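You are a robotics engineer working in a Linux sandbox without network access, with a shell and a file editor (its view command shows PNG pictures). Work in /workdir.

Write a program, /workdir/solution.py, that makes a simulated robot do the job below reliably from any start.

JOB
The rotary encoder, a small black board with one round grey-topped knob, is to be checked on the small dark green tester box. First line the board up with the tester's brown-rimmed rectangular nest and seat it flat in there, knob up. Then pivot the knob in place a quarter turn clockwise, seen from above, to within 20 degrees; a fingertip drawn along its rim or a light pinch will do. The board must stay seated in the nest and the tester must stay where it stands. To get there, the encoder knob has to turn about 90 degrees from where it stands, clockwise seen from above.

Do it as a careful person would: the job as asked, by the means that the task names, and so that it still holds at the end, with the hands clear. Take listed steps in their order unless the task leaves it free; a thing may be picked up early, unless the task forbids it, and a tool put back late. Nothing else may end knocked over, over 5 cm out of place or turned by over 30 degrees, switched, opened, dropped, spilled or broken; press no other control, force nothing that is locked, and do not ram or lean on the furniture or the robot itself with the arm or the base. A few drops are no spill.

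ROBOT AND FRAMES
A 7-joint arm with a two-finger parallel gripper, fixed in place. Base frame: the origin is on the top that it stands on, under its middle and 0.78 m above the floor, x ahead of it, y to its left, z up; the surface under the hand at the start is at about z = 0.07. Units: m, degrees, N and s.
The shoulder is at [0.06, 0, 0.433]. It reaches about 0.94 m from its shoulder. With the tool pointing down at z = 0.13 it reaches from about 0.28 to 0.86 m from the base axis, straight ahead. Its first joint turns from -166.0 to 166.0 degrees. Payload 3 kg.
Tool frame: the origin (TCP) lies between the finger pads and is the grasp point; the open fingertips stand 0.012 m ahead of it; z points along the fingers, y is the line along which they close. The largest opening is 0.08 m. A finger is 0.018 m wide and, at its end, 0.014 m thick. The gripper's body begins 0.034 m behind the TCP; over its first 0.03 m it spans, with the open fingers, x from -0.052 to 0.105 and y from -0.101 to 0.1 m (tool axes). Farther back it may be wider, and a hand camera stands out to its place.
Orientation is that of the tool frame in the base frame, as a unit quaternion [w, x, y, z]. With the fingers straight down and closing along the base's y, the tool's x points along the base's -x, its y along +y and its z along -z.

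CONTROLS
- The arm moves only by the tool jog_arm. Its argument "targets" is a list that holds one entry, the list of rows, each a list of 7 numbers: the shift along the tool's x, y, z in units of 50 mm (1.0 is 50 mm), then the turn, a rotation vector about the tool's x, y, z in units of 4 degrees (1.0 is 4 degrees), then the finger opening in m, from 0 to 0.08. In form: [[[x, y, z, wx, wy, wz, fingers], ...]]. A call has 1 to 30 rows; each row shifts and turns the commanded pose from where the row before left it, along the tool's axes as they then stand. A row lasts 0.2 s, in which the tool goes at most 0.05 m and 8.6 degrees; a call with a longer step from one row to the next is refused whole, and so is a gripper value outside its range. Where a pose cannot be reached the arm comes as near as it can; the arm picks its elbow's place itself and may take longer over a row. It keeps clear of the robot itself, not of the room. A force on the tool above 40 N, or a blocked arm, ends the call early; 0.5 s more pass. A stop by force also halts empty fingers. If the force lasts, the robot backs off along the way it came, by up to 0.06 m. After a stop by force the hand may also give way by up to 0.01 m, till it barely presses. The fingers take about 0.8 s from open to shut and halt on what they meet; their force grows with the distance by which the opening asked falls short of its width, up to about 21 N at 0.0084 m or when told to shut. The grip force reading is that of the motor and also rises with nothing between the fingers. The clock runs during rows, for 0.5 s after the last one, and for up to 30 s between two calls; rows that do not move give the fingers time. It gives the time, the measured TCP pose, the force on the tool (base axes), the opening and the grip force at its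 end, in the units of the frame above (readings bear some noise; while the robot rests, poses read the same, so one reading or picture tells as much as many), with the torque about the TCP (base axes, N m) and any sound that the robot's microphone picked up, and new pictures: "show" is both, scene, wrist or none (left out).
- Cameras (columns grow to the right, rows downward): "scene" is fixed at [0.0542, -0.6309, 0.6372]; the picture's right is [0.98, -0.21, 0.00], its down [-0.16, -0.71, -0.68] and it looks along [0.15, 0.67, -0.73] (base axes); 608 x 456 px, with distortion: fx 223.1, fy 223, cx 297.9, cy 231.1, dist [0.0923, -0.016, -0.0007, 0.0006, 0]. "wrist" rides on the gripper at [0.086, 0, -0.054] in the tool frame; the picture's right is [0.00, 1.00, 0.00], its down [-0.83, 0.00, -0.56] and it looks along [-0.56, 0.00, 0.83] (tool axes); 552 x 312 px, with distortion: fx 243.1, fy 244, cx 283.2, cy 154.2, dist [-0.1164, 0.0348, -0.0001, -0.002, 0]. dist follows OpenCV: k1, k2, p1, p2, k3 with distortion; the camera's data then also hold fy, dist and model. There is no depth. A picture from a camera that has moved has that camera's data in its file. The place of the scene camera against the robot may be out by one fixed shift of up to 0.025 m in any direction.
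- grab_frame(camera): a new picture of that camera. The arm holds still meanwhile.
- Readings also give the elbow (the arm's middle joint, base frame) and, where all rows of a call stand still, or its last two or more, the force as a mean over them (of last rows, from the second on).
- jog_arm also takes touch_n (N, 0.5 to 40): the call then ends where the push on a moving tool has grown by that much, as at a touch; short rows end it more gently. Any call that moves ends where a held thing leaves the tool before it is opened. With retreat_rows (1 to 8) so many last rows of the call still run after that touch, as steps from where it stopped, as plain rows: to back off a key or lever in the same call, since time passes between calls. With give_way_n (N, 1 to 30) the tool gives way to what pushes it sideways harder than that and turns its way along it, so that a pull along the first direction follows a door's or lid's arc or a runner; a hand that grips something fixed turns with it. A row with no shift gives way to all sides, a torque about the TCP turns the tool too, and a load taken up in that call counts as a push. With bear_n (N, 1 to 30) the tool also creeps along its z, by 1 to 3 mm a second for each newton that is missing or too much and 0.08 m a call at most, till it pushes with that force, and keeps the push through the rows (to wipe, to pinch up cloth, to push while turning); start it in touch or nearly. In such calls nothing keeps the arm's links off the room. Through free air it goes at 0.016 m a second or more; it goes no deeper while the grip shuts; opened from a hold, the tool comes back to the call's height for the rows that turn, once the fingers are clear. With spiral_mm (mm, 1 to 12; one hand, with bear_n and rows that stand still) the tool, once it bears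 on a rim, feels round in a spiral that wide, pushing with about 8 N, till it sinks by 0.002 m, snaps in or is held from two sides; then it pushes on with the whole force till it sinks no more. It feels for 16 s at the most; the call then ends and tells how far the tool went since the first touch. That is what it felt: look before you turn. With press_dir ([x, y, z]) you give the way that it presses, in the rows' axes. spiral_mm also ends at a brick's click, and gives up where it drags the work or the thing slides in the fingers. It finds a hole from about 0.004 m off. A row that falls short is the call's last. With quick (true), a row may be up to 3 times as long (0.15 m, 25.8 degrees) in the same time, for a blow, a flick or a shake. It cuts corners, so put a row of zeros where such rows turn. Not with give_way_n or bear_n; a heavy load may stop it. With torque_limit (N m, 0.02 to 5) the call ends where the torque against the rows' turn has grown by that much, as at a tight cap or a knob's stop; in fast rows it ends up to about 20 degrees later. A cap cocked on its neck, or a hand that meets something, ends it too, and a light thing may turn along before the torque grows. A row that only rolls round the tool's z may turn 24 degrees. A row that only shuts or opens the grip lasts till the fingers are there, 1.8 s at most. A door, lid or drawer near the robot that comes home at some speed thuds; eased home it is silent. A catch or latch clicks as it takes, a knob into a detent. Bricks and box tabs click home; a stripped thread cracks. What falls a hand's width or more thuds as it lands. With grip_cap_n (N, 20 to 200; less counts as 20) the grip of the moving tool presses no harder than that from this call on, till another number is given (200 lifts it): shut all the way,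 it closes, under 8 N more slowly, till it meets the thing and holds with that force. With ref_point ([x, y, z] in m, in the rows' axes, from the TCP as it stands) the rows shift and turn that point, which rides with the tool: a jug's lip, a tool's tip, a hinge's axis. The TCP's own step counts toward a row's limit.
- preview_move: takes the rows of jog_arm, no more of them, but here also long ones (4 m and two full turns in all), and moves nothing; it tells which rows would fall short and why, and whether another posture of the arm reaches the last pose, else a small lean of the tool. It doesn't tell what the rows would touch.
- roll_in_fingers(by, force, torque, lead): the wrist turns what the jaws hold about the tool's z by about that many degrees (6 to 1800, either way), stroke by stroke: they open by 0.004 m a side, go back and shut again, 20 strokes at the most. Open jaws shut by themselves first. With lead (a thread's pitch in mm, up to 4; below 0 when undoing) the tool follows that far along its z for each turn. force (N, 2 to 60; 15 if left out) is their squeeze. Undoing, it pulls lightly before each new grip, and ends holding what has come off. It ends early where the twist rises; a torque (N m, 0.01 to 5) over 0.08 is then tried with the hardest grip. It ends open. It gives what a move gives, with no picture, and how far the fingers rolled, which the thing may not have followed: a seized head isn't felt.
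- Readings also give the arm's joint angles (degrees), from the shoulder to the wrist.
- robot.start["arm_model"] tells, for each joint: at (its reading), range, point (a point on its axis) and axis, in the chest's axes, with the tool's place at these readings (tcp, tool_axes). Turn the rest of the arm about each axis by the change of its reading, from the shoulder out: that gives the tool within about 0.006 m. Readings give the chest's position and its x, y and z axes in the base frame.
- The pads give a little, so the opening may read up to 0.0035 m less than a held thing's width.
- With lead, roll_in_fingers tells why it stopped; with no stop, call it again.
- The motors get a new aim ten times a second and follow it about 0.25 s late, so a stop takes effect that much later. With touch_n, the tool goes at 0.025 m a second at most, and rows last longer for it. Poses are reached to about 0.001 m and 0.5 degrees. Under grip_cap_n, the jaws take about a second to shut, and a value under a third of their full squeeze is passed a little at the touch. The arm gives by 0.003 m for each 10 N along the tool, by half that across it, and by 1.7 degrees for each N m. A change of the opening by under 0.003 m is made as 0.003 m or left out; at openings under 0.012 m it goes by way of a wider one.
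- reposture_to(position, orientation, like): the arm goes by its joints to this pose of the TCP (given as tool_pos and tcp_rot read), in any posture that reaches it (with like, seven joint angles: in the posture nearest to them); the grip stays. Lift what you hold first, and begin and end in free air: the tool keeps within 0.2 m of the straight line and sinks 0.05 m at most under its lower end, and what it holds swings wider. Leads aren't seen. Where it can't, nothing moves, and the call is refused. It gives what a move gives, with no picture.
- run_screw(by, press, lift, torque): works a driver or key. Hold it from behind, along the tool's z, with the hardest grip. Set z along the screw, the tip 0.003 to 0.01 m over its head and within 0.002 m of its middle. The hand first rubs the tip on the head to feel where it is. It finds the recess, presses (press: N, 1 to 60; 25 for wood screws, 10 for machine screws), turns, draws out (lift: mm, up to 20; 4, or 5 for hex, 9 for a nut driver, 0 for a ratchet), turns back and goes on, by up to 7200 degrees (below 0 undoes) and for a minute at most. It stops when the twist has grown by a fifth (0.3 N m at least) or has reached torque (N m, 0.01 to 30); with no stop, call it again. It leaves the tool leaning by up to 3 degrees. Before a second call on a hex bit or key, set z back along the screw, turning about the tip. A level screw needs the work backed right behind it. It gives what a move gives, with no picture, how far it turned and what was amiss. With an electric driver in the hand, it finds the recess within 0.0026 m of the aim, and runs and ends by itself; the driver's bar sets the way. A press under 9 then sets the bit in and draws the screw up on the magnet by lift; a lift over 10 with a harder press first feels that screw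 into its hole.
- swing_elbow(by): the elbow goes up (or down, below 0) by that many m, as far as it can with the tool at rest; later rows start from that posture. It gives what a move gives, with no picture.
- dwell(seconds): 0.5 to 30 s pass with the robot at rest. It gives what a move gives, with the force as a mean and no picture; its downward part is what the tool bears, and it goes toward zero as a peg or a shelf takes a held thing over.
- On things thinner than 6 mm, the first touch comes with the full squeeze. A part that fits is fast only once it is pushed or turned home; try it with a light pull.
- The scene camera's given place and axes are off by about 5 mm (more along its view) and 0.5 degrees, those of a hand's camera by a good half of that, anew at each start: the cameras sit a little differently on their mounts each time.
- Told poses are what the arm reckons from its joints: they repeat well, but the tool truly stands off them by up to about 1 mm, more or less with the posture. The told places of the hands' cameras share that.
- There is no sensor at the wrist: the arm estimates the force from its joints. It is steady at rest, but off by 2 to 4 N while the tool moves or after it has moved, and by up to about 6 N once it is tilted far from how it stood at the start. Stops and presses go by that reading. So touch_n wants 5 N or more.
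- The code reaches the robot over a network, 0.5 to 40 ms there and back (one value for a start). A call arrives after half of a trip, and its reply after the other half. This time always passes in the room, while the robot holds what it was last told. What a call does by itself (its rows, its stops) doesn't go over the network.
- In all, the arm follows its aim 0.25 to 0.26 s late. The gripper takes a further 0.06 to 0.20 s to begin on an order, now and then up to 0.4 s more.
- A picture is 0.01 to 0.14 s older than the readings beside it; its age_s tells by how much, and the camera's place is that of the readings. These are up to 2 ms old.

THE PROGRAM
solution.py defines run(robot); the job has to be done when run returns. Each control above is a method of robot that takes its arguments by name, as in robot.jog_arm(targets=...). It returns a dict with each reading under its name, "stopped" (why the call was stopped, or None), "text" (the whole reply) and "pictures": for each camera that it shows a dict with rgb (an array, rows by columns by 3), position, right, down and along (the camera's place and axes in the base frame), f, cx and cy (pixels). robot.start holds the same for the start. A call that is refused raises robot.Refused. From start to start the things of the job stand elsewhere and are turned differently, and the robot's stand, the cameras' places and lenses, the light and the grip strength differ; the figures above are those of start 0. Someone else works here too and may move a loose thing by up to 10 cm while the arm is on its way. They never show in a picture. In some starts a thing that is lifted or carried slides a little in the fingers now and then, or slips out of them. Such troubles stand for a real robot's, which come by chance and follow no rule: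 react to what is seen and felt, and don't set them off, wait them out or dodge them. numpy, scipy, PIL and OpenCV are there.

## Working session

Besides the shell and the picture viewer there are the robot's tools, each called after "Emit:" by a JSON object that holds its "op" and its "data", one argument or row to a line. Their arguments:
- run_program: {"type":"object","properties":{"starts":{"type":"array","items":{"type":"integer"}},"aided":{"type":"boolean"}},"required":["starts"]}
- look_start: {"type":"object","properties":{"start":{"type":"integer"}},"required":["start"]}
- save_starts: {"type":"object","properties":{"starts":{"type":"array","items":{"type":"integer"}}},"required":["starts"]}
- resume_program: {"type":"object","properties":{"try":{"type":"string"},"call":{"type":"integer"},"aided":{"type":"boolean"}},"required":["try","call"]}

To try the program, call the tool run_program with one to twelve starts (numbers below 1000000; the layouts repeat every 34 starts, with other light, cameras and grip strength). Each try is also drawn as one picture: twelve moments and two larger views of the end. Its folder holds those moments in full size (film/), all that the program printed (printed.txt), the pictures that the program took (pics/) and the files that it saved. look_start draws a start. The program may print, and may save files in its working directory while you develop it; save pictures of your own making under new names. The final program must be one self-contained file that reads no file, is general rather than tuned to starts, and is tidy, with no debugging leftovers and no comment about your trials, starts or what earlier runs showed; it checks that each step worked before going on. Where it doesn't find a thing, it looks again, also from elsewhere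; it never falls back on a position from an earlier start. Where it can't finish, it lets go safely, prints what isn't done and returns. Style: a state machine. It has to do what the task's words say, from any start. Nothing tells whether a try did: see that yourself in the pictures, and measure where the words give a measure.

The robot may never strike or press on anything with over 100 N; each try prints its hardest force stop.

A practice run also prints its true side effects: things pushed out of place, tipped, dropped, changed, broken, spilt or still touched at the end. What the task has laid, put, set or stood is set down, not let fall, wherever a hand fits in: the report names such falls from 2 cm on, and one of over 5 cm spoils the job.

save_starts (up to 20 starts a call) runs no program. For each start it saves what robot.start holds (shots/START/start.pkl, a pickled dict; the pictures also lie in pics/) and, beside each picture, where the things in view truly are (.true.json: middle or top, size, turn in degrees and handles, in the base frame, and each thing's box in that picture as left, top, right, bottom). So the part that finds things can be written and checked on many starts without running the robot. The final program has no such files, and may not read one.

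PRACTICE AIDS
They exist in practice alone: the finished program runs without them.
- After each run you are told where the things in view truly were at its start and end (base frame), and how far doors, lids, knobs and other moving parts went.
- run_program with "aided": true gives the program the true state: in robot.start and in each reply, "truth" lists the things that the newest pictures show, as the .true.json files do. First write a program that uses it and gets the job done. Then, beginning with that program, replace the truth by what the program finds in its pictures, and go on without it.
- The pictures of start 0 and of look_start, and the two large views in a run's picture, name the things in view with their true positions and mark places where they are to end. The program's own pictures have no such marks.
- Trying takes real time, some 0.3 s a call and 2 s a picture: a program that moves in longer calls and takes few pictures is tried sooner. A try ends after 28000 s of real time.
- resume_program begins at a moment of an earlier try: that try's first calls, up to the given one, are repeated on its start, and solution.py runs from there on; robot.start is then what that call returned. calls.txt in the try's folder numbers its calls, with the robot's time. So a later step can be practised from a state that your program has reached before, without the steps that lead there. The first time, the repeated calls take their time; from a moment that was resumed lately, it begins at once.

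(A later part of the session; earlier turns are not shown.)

View /workdir/view/z.png

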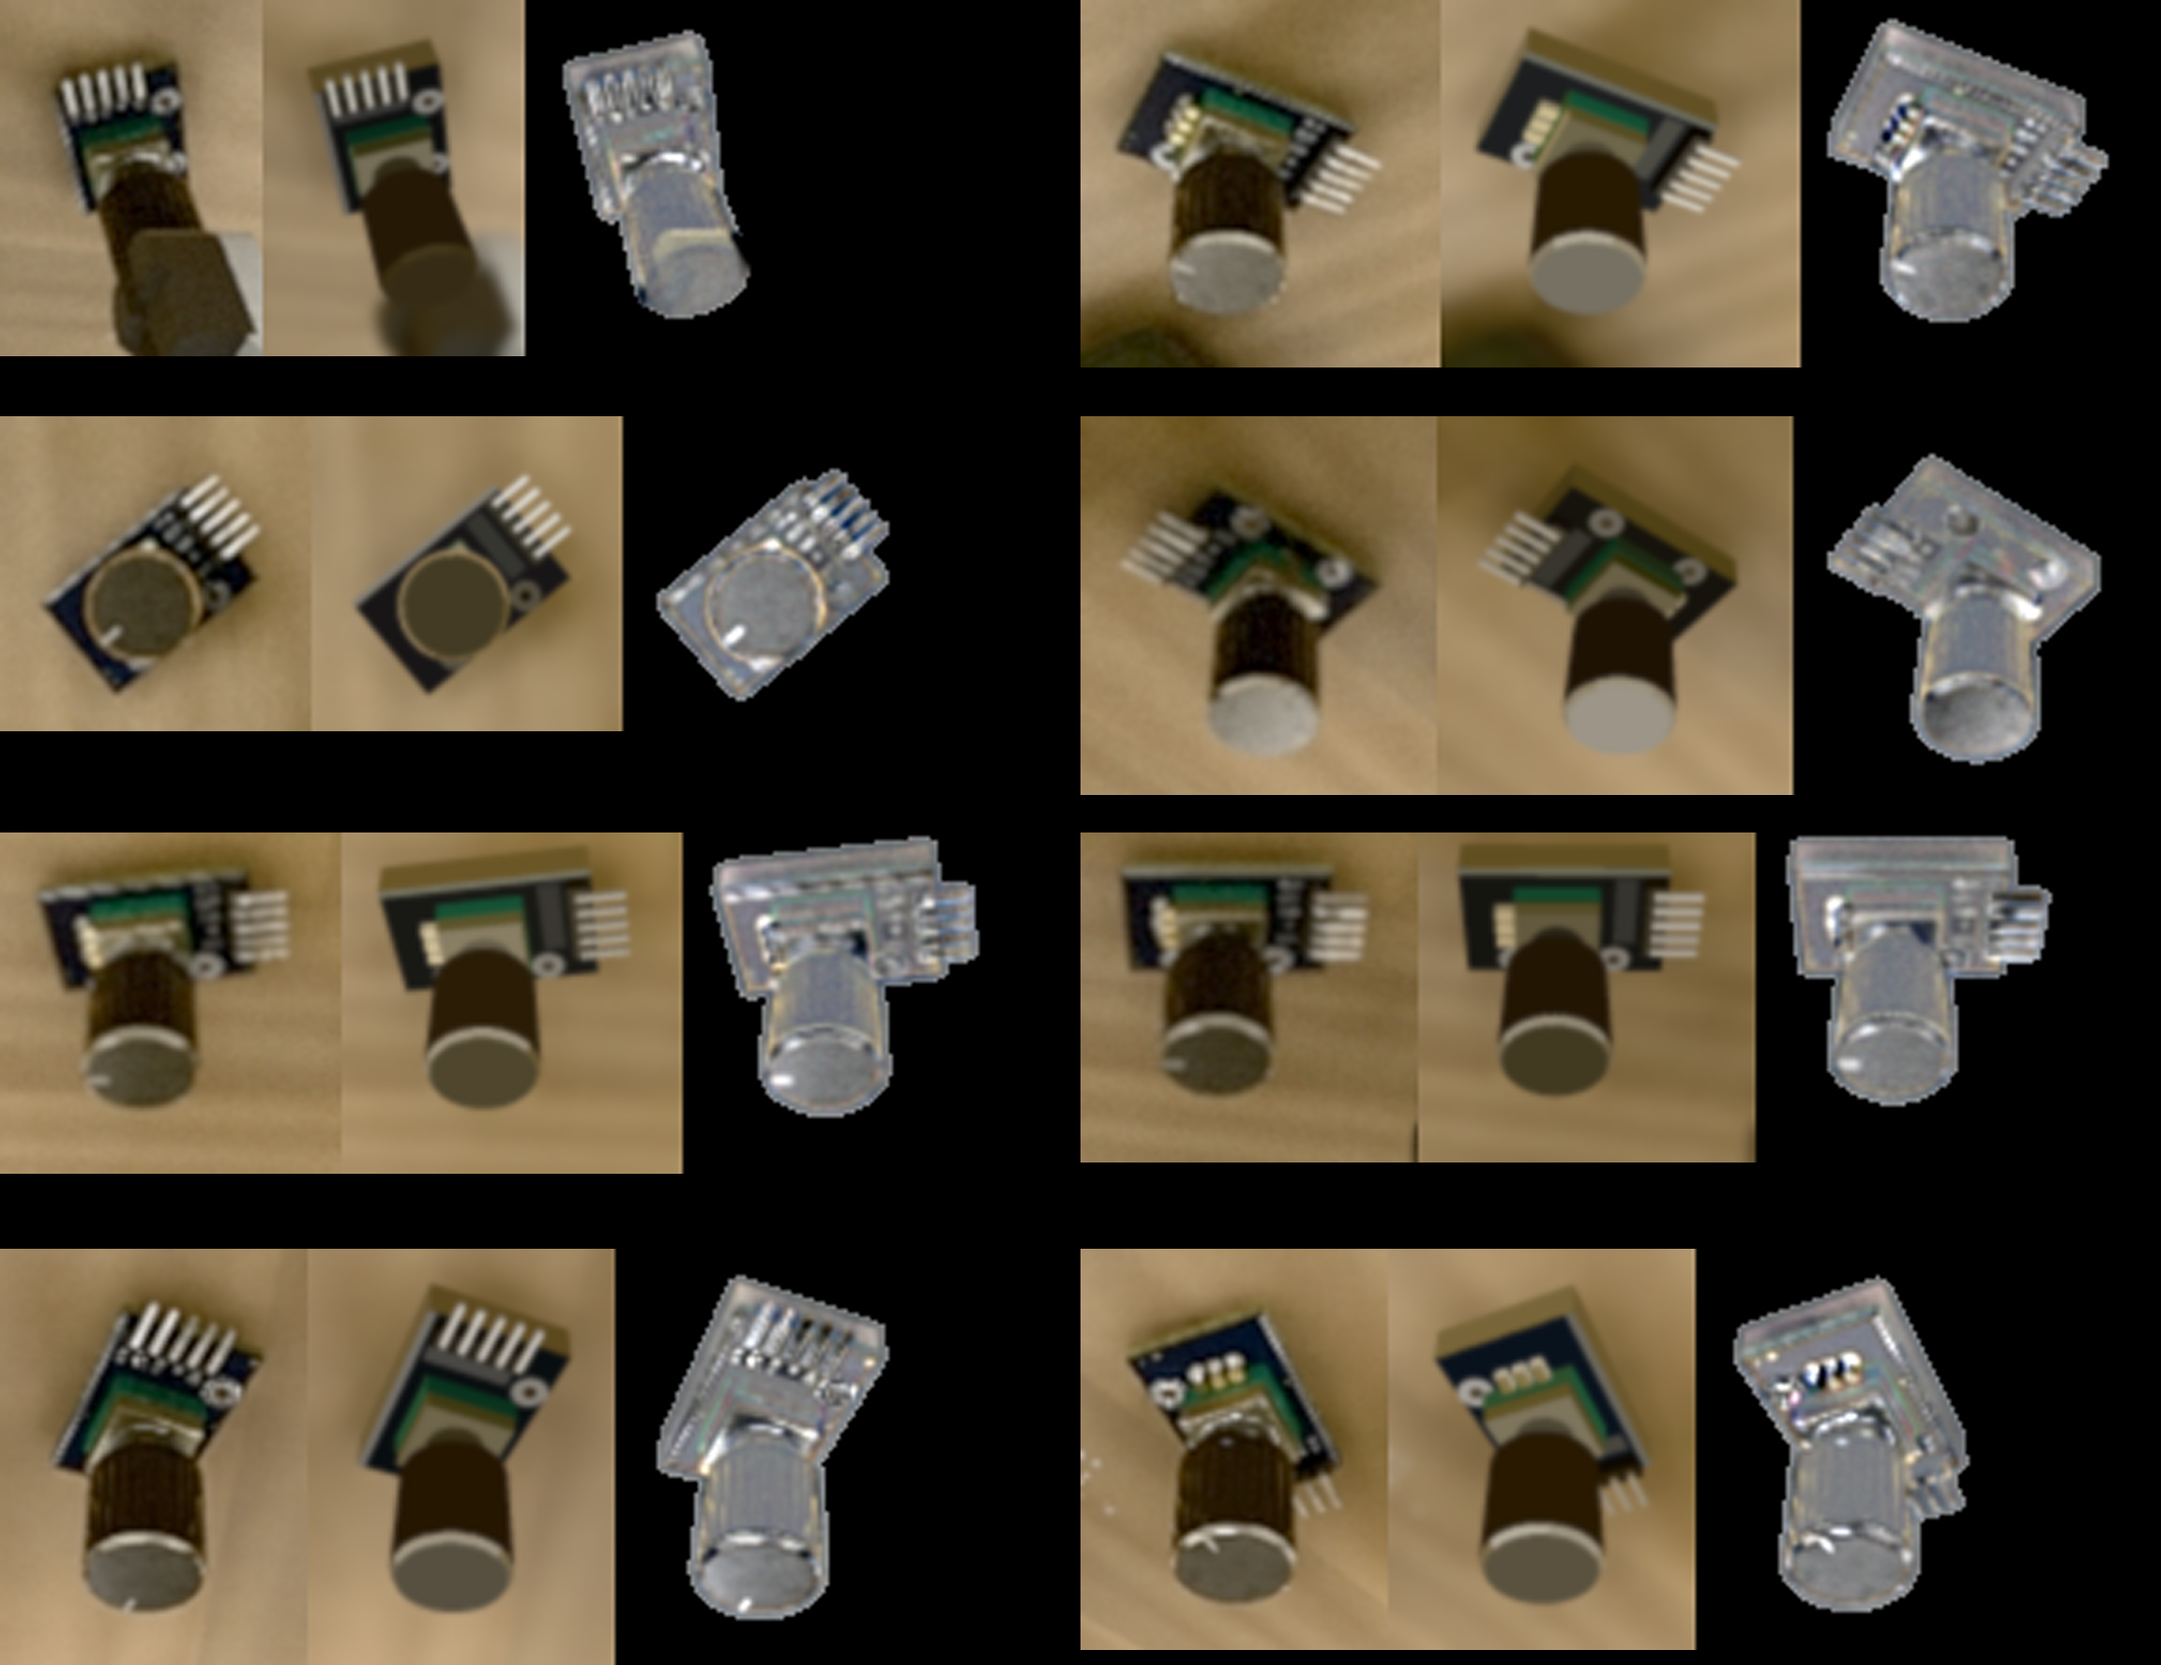

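```bash
cd /workdir && ls && cat vis.py && cat models.py && cat dev.py
```

```text
bundle.py
crops.py
dev.py
ed.json
lib0.py
models.py
mont.py
pics
rect.py
runs
shots
showlog.py
solution.py
start0
t1.py
t2.py
t3.py
t4.py
tab.py
tb.pkl
td.json
view
vis.py
zoom.py
import math
import cv2
import numpy as np
from scipy.spatial.transform import Rotation

SUB = 4


def pose(position=(0, 0, 0), rotvec=(0, 0, 0)):
    T = np.eye(4)
    T[:3, :3] = Rotation.from_rotvec(rotvec, degrees=True).as_matrix()
    T[:3, 3] = position
    return T


def apply(T, points):
    return np.asarray(points, float) @ T[:3, :3].T + T[:3, 3]


def twist(T):
    return np.r_[T[:3, 3], Rotation.from_matrix(T[:3, :3]).as_rotvec(degrees=True)]


inv = np.linalg.inv


def ring(cx, cy, r, n=24):
    a = np.arange(n) * 2 * math.pi / n
    return np.c_[cx + r * np.cos(a), cy + r * np.sin(a)]


def rect(x0, x1, y0, y1, corner=0.0):
    if not corner:
        return np.array([[x1, y0], [x1, y1], [x0, y1], [x0, y0]], float)
    c = corner
    arcs = ((x1 - c, y0 + c, -90), (x1 - c, y1 - c, 0), (x0 + c, y1 - c, 90), (x0 + c, y0 + c, 180))
    return np.array([[x + c * math.cos(math.radians(a + d)), y + c * math.sin(math.radians(a + d))]
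                     for x, y, a in arcs for d in (0, 45, 90)])


class Model:
    def __init__(self, palette):
        self.palette = palette
        self.faces, self.keys = [], []

    def face(self, points, paint, shade=0):
        self.faces.append(np.array(points, float))
        self.keys.append((paint, shade))

    def flat(self, outline, z, paint):
        self.face(np.c_[outline, np.full(len(outline), z)], paint)

    def wall(self, low, z0, high, z1, paint, sectors=4):
        for i in range(len(low)):
            j = (i + 1) % len(low)
            dx, dy = low[j] - low[i]
            shade = 1 + round(math.atan2(dy, dx) / (2 * math.pi) * sectors + 0.01) % sectors
            self.face([[*low[i], z0], [*low[j], z0], [*high[j], z1], [*high[i], z1]], paint, shade)

    def prism(self, outline, z0, z1, side, top=None, sectors=4):
        self.wall(outline, z0, outline, z1, side, sectors)
        self.flat(outline, z1, top or side)
        self.flat(outline[::-1], z0, top or side)

    def finish(self):
        names = sorted(set(self.keys))
        self.vague = np.array([n[0].startswith('~') for n in names])
        self.names = names
        self.colours = np.array([self.palette[n[0]] for n in names], np.float32).reshape(-1, 3)
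        self.labels = [names.index(k) for k in self.keys]
        self.ends = np.cumsum([0] + [len(f) for f in self.faces])
        self.points = np.vstack(self.faces)
        normals = np.array([np.cross(f, np.roll(f, -1, 0)).sum(0) for f in self.faces])
        self.normals = normals / np.linalg.norm(normals, axis=1, keepdims=True)
        return self


class Picture:
    def __init__(self, data, T=None):
        self.rgb = np.ascontiguousarray(data['rgb'][..., :3], np.float32)
        self.focal = np.array([data['f'], data.get('fy', data['f'])])
        self.centre = np.array([data['cx'], data['cy']])
        self.dist = np.array(data.get('dist', np.zeros(5)), float)
        if T is None:
            T = np.eye(4)
            axes = np.array([data['right'], data['down'], data['along']]).T
            T[:3, :3] = Rotation.from_matrix(axes).as_matrix()
            T[:3, 3] = np.array(data['position']) * 1000
        self.T = T

    def pixels(self, points):
        q = apply(inv(self.T), points)
        depth = np.maximum(q[..., 2], 1e-6)
        x, y = q[..., 0] / depth, q[..., 1] / depth
        r = x * x + y * y
        k1, k2, p1, p2, k3 = self.dist
        gain = 1 + r * (k1 + r * (k2 + r * k3))
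        uv = np.stack([x * gain + 2 * p1 * x * y + p2 * (r + 2 * x * x),
                       y * gain + p1 * (r + 2 * y * y) + 2 * p2 * x * y], -1) * self.focal + self.centre
        return np.where((r < 3.0)[..., None], uv, -100.0)

    def sample(self, points):
        uv = self.pixels(points).astype(np.float32)
        h, w = self.rgb.shape[:2]
        valid = (uv[..., 0] > 1) & (uv[..., 0] < w - 2) & (uv[..., 1] > 1) & (uv[..., 1] < h - 2)
        rgb = cv2.remap(self.rgb, uv[..., 0], uv[..., 1], cv2.INTER_CUBIC, borderMode=cv2.BORDER_REPLICATE)
        return rgb, valid


class Patch:
    def __init__(self, picture, points, margin, zoom=1.0):
        eye = picture.T[:3, 3]
        along = (points.min(0) + points.max(0)) / 2 - eye
        along /= np.linalg.norm(along)
        down = np.cross(along, picture.T[:3, 0])
        down /= np.linalg.norm(down)
        self.T = np.eye(4)
        self.T[:3] = np.c_[np.cross(down, along), down, along, eye]
        self.f = picture.focal[0] * zoom
        q = apply(inv(self.T), points)
        uv = q[:, :2] / q[:, 2:] * self.f
        self.low = np.floor(uv.min(0) - margin)
        self.w, self.h = (np.ceil(uv.max(0) + margin) - self.low + 1).astype(int)
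        x, y = np.meshgrid(*self.rays(1))
        self.rgb, self.valid = picture.sample(apply(self.T, np.stack([x, y, np.ones_like(x)], -1)))

    def rays(self, sub):
        return [((np.arange(n * sub, dtype=np.float32) + 0.5) / sub - 0.5 + np.float32(low)) / np.float32(self.f)
                for n, low in zip((self.w, self.h), self.low)]

    def draw(self, bodies, sub=SUB):
        xs, ys = self.rays(sub)
        label = np.zeros((len(ys), len(xs)), np.uint8)
        near = np.zeros(label.shape, np.float32)
        first = 1
        for model, T in bodies:
            T = inv(self.T) @ T
            q = apply(T, model.points)
            uv = (q[:, :2] / np.maximum(q[:, 2:], 1.0) * self.f - self.low + 0.5) * sub - 0.5
            normals = model.normals @ T[:3, :3].T
            offsets = (normals * q[model.ends[:-1]]).sum(1)
            lows = np.maximum(np.minimum.reduceat(uv, model.ends[:-1]), 0).astype(int)
            highs = np.minimum(np.maximum.reduceat(uv, model.ends[:-1]) + 2, label.shape[::-1]).astype(int)
            for i in np.flatnonzero((offsets < -1.0) & (highs > lows).all(1)):
                (x0, y0), (x1, y1) = lows[i], highs[i]
                mask = np.zeros((y1 - y0, x1 - x0), np.uint8)
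                corners = np.rint((uv[model.ends[i]:model.ends[i + 1]] - lows[i]) * 16).astype(np.int32)
                cv2.fillConvexPoly(mask, corners, 1, cv2.LINE_8, 4)
                a, b, c = (normals[i] / offsets[i]).astype(np.float32)
                plane = a * xs[x0:x1] + (b * ys[y0:y1, None] + c)
                front = mask.view(bool) & (plane > near[y0:y1, x0:x1])
                np.copyto(near[y0:y1, x0:x1], plane, where=front)
                label[y0:y1, x0:x1][front] = first + model.labels[i]
            first += len(model.colours)
        return label, near

    def coverage(self, label, count):
        sub = label.shape[0] // self.h
        cell = (np.arange(self.h * sub) // sub * self.w)[:, None] + np.arange(self.w * sub) // sub
        cover = np.bincount((cell * count + label).ravel(), minlength=self.h * self.w * count)
        return cover.reshape(self.h, self.w, count).astype(np.float32) / sub ** 2


def blur(image, sigma):
    return cv2.GaussianBlur(image, (0, 0), sigma, borderType=cv2.BORDER_REPLICATE)


def grow(mask, radius):
    kernel = cv2.getStructuringElement(cv2.MORPH_ELLIPSE, (2 * radius + 1, 2 * radius + 1))
    return cv2.dilate(mask.astype(np.uint8), kernel) > 0


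def fill_in(rgb, known, sigma):
    known = known.astype(np.float32)[..., None]
    total, weight = 1e-6 * np.float32(128), 1e-6
    for scale, share in ((1, 1.0), (3, 0.02)):
        total = total + share * blur(rgb * known, sigma * scale)
        weight = weight + share * blur(known, sigma * scale)[..., None]
    return total / weight


class Comparison:
    def __init__(self, patch, bodies, sigma, rounds=3):
        self.patch, self.bodies, self.sigma = patch, bodies, sigma
        self.label, self.near = patch.draw(bodies)
        usual = np.vstack([np.zeros((1, 3), np.float32)] + [m.colours for m, _ in bodies])
        self.vague = vague = np.concatenate([[False]] + [m.vague for m, _ in bodies])
        cover = patch.coverage(self.label, len(usual))
        drawn = cover[..., 0] < 0.99
        self.ground = fill_in(patch.rgb, patch.valid & ~grow(drawn, round(1 + 1.3 * sigma)), 1 + sigma)
        self.cover = cover = blur(cover, sigma)
        unsure = cover[..., vague].sum(-1)
        painted = 1 - cover[..., 0] - unsure > 0.3
        self.used = used = patch.valid & grow(painted, round(1 + 2 * sigma)) & (unsure < 0.1)
        self.basis = basis = cover[used][:, 1:]
        self.target = target = patch.rgb[used] - cover[used][:, :1] * self.ground[used]
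        expected = basis @ usual[1:]
        gain = np.clip((target.sum(0) + 1) / (expected.sum(0) + 1), 0.4, 2.5)
        self.usual = prior = usual[1:] * gain
        weight = np.ones(len(basis), np.float32)
        for _ in range(rounds):
            self.normal = (basis.T * weight) @ basis + STIFF * np.eye(len(prior), dtype=np.float32)
            colours = np.linalg.solve(self.normal, (basis.T * weight) @ target + STIFF * prior)
            self.residual = target - basis @ colours
            self.error = (self.residual ** 2).mean(1)
            weight = 1 / (1 + self.error / NOISE ** 2)
        self.weight = weight
        self.colours = np.vstack([usual[:1], colours])
        self.normal = (basis.T * weight) @ basis + STIFF * np.eye(len(prior), dtype=np.float32)

    def image(self):
        return self.cover @ self.colours + self.cover[..., :1] * self.ground

    def slopes(self, frames):
        patch = self.patch
        owners = np.repeat(np.arange(-1, len(self.bodies)), [1] + [len(m.colours) for m, _ in self.bodies])
        xs, ys = patch.rays(SUB)
        out = np.zeros((len(frames), patch.h * patch.w, 6, 3), np.float32)
        for axis, (dy, dx) in enumerate(((0, 1), (1, 0))):
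            h, w = self.label.shape
            y, x = np.nonzero(self.label[:h - dy, :w - dx] != self.label[dy:, dx:])
            a, b = self.label[y, x], self.label[y + dy, x + dx]
            cell = y // SUB * patch.w + x // SUB
            ground = self.ground.reshape(-1, 3)[cell]
            step = (np.where(a[:, None] == 0, ground, self.colours[a])
                    - np.where(b[:, None] == 0, ground, self.colours[b]))
            owner = owners[np.where(self.near[y, x] > self.near[y + dy, x + dx], a, b)]
            near = np.maximum(self.near[y, x], self.near[y + dy, x + dx])
            ray = np.c_[xs[x], ys[y], np.ones(len(x))]
            pull = np.zeros((len(x), 3))
            pull[:, axis], pull[:, 2] = 1, -ray[:, axis]
            pull *= (patch.f * near / SUB)[:, None]
            for k, frame in enumerate(frames):
                mine = (owner == k) & ~self.vague[a] & ~self.vague[b]
                F = inv(frame) @ patch.T
                along = pull[mine] @ F[:3, :3].T
                lever = apply(F, ray[mine] / near[mine, None])
                motion = np.c_[along, np.radians(np.cross(lever, along))]
                np.add.at(out[k], cell[mine], (motion[:, :, None] * step[mine, None]).astype(np.float32))
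        out = out.transpose(1, 0, 2, 3).reshape(patch.h, patch.w, -1)
        return blur(out, self.sigma)[self.used].reshape(-1, 6 * len(frames), 3)

    def equations(self, slopes):
        n, m = slopes.shape[:2]
        flat = slopes.reshape(n, m * 3)
        flat = flat - self.basis @ np.linalg.solve(self.normal, (self.basis.T * self.weight) @ flat)
        J = flat.reshape(n, m, 3).transpose(0, 2, 1).reshape(n * 3, m).astype(float)
        weight = np.repeat(self.weight, 3) / TRUST ** 2
        return (J.T * weight) @ J, (J.T * weight) @ self.residual.ravel()


STIFF, NOISE, TRUST = 1.0, 15.0, 60.0


class Body:
    def __init__(self, model, T, spread, frame=None, start=None):
        self.model, self.prior = model, T
        self.frame = T if frame is None else frame
        self.spread = np.array(spread, float)
        self.shift = np.eye(4) if start is None else inv(self.frame) @ start @ inv(T) @ self.frame

    @property
    def T(self):
        return self.frame @ self.shift @ inv(self.frame) @ self.prior


def fit(patch, bodies, fixed=(), sigmas=(2.0, 1.2, 0.8), steps=6):
    stiffness = np.concatenate([b.spread ** -2.0 for b in bodies])
    for sigma in sigmas:
        for _ in range(steps):
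            seen = Comparison(patch, [(b.model, b.T) for b in bodies] + list(fixed), sigma)
            H, g = seen.equations(seen.slopes([b.frame @ b.shift for b in bodies]))
            strain = np.concatenate([twist(b.shift) for b in bodies])
            H = H + np.diag(stiffness)
            step = np.linalg.solve(H, g - stiffness * strain).reshape(-1, 6)
            for b, s in zip(bodies, step):
                b.shift = b.shift @ pose(s[:3], s[3:])
            if np.abs(step[:, :3]).max() < 0.04 * sigma and np.abs(step[:, 3:]).max() < 0.12 * sigma:
                break
    seen.H = H
    return seen
from vis import *
import json,os
TD=dict(ix=10.25,iy=18.25,ox=13.75,oy=21.75,rh=4.0,cx0=-18.5,cx1=61.0,cy=29.0,cz=-2.0,cr=4.0,px0=-15.5,px1=58.0,py=26,bx=1.0,tz=-0.3,
        gx=-2.6,gy=11.7,gr=0.8,gz=0.3,foot=-19.5)
TP={'rim':(125,85,40),'rimwall':(85,55,15),'riminner':(55,33,10),'panel':(8,25,12),'floor':(8,22,10),'bevel':(55,75,62),'case':(30,42,20),'~window':(15,45,15),'gold':(210,180,90),'~text':(90,100,90),'~switch':(40,38,38),'~screw':(110,100,80)}
def tester(d=None):
    g=type('D',(),d or TD); m=Model(TP)
    case=rect(g.cx0,g.cx1,-g.cy,g.cy,g.cr); top=rect(g.cx0+g.bx,g.cx1-g.bx,-g.cy+g.bx,g.cy-g.bx,g.cr-g.bx)
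    m.wall(case,g.foot,case,g.cz,'case'); m.wall(case,g.cz,top,min(g.tz,-0.15),'bevel'); m.flat(top,min(g.tz,-0.15),'bevel')
    m.flat(rect(g.px0,g.px1,-g.py,g.py),-0.05,'panel')
    inner,outer=rect(-g.ix,g.ix,-g.iy,g.iy),rect(-g.ox,g.ox,-g.oy,g.oy)
    m.flat(inner,0,'floor')
    m.wall(outer,-0.1,outer,g.rh,'rimwall'); m.wall(inner[::-1],0,inner[::-1],g.rh,'riminner'); m.wall(outer,g.rh,inner,g.rh,'rim')
    for i in range(-2,3): m.flat(ring(g.gx+2.54*i,g.gy,g.gr,8),max(g.gz,0.05),'gold')
    m.flat(rect(16,56,12.5,24.5),0,'~window')
    m.flat(rect(18,53,5.5,11),0,'~text'); m.flat(rect(16,38.5,-15.5,-5.5),0,'~text')
    m.prism(rect(40,57,-24,4),0,3,'~switch'); m.prism(rect(43,55,-21,1),3,7,'~switch')
    for y in (-15,15):
        m.prism(rect(g.cx0-1,g.cx0,y-2.5,y+2.5),-12,-7,'~screw'); m.prism(rect(g.cx1,g.cx1+1,y-2.5,y+2.5),-12,-7,'~screw')
    return m.finish()
def loaddims(name,D):
    if os.path.exists(name): D.update({k:v for k,v in json.load(open(name)).items() if k in D})
loaddims('td.json',TD)
ED=dict(bx0=-9.3,bx1=9.5,by0=-13.5,by1=15.8,bz0=1.9,bz1=3.5,line=1.0,gx=6.0,gy=6.0,gz=6.5,mx=5.9,my=5.9,mz=9.5,kr0=7.3,kr1=7.0,kz0=15.0,kz1=30.0,tr=6.5,tz=31.0,
        px=-2.2,py0=13.0,py1=20.0,pz=5.6,pw=0.4,hy0=12.0,hy1=14.6,hz=5.0,rx=7.0,ry0=-6.0,ry1=8.5,rr=2.5,rh=1.0,ly=-7.3,lz=4.5,lp=2.5,br=3.5)
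EP={'pcb':(10,14,28),'edge':(105,90,45),'line':(110,115,120),'base':(15,75,48),'can':(80,60,25),'lid':(120,110,85),'bush':(90,80,60),'knob':(25,14,6),'rim':(130,120,100),'cap':(120,115,105),
    'pin':(190,180,165),'header':(10,9,8),'ring':(150,148,140),'hole':(40,28,15),'print':(55,58,65),'leg':(185,165,120),'under':(20,22,35)}
def encoder(d=None):
    g=type('D',(),d or ED); m=Model(EP)
    pcb=rect(g.bx0,g.bx1,g.by0,g.by1)
    m.wall(pcb,g.bz0,pcb,g.bz1,'edge'); m.flat(pcb,g.bz1,'pcb'); m.flat(pcb[::-1],g.bz0,'under')
    z=g.bz1+0.05
    m.flat(rect(g.bx0,g.bx0+g.line,g.by0,g.by1),z,'line')
    m.flat(rect(-7.8,3.8,8.3,11.3),z,'print')
    for y in (g.ry0,g.ry1): m.flat(ring(g.rx,y,g.rr,12),z,'ring'); m.flat(ring(g.rx,y,g.rh,8),z+0.05,'hole')
    m.prism(rect(-g.gx,g.gx,-g.gy,g.gy),g.bz1,g.gz,'base')
    m.prism(rect(-g.mx,g.mx,-g.my,g.my),g.gz,g.mz,'can','lid')
    m.wall(ring(0,0,g.br,12),g.mz,ring(0,0,g.br,12),g.kz0,'bush',1)
    low,high,top=ring(0,0,g.kr0),ring(0,0,g.kr1),ring(0,0,g.tr)
    m.wall(low,g.kz0,high,g.kz1,'knob',1); m.flat(low[::-1],g.kz0,'knob'); m.wall(high,g.kz1,top,g.tz,'rim',6); m.flat(top,g.tz,'cap')
    m.prism(rect(g.px-6.35,g.px+6.35,g.hy0,g.hy1),g.bz1,g.hz,'header',sectors=1)
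    for i in range(-2,3):
        x=g.px+2.54*i; m.prism(rect(x-g.pw,x+g.pw,g.py0,g.py1),g.pz-g.pw,g.pz+g.pw,'pin',sectors=1)
    for i in (-1,0,1): m.prism(rect(i*g.lp-0.8,i*g.lp+0.8,g.ly-0.8,-g.gy),g.bz1,g.lz+1,'leg',sectors=1)
    return m.finish()
loaddims('ed.json',ED)
FD=dict(xn=8.8,xf=-8.8,zt=9.5,zb=-8.5,yi=0.3,yt=8.3,yb=9.0,ys=8.0,yf=8.0,ot=13.5,ob=14.5,sy=22.0,sz=-24.0,yv=-0.5)
FP={'pad':(40,30,15),'padback':(50,45,42),'~grip':(30,22,10),'finger':(140,135,120),'slope':(130,130,125),'~shank':(140,135,120)}
def fingers(d=None,w=80.0):
    g=type('D',(),d or FD); m=Model(FP)
    for s in (1,-1):
        def face(paint,*pts): m.face([(x,s*(w/2+y),z) for x,y,z in pts[::s]],paint,s)
        face('pad',(g.xn,g.yi,g.zb),(g.xn,g.yb,g.zb),(g.xn,g.yt,g.zt),(g.xn,g.yi,g.zt))
        face('padback',(g.xf,g.yi,g.zb),(g.xf,g.yf,g.zb),(g.xn,g.ys,g.zb),(g.xn,g.yi,g.zb))
        face('finger',(g.xn,g.yb,g.zb),(g.xn,g.ob,g.zb),(g.xn,g.ot,g.zt),(g.xn,g.yt,g.zt))
        face('finger',(g.xn,g.ys,g.zb),(g.xn,g.sy,g.sz),(g.xn,g.sy+g.ob-g.ys,g.sz),(g.xn,g.ob,g.zb))
        face('slope',(g.xf,g.yf,g.zb),(g.xf,g.sy,g.sz),(g.xn,g.sy,g.sz),(g.xn,g.ys,g.zb))
        face('~grip',(g.xf,g.yv,g.zb),(g.xn,g.yv,g.zb),(g.xn,g.yv,g.zt+1),(g.xf,g.yv,g.zt+1))
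        face('~grip',(g.xn+.1,g.yv,g.zb),(g.xn+.1,1.5,g.zb),(g.xn+.1,1.5,g.zt),(g.xn+.1,g.yv,g.zt))
        face('~grip',(g.xf,g.yv,g.zb-.1),(g.xf,1.5,g.zb-.1),(g.xn,1.5,g.zb-.1),(g.xn,g.yv,g.zb-.1))
        face('~shank',(g.xn+.1,g.sy-6,g.sz+3),(g.xn+.1,g.sy-6,g.sz-15),(g.xn+.1,g.sy+12,g.sz-15),(g.xn+.1,g.sy+8,g.sz+3))
        face('~shank',(g.xf,g.sy-3,g.sz+3),(g.xf,g.sy,g.sz-15),(g.xn,g.sy,g.sz-15),(g.xn,g.sy-3,g.sz+3))
    return m.finish()
loaddims('fd.json',FD)
import pickle,time
from vis import *
import models
np.set_printoptions(suppress=True,precision=2,linewidth=200)
def load(r): return pickle.load(open(f'runs/{r}/log.pkl','rb'))
def toolT(l):
    T=np.eye(4); T[:3,:3]=l['R']; T[:3,3]=l['p']*1000; return T
def tr(l): return {x['name']:x for x in l['truth']}
def nestT(l):
    n=tr(l)['encoder nest']; return pose(np.array(n['top'])*1000,(0,0,n['yaw']))
def show(seens,path,z=3,cols=3,size=None):
    ims=[]
    for s in seens:
        a=s.patch.rgb; b=s.image(); r=np.zeros_like(a); r[s.used]=128+2*s.residual
        gm=lambda x:255*(np.clip(x,0,255)/255)**0.7
        im=np.hstack([gm(a),gm(b),np.clip(r,0,255)]).astype(np.uint8)[...,::-1]
        ims.append(cv2.resize(im,None,fx=z,fy=z,interpolation=cv2.INTER_CUBIC))
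    h=max(i.shape[0] for i in ims); w=max(i.shape[1] for i in ims)
    ims=[np.pad(i,((0,h-i.shape[0]),(0,w-i.shape[1]),(0,0))) for i in ims]
    while len(ims)%cols: ims.append(ims[0]*0)
    cv2.imwrite(path,np.vstack([np.hstack(ims[k:k+cols]) for k in range(0,len(ims),cols)]))
```

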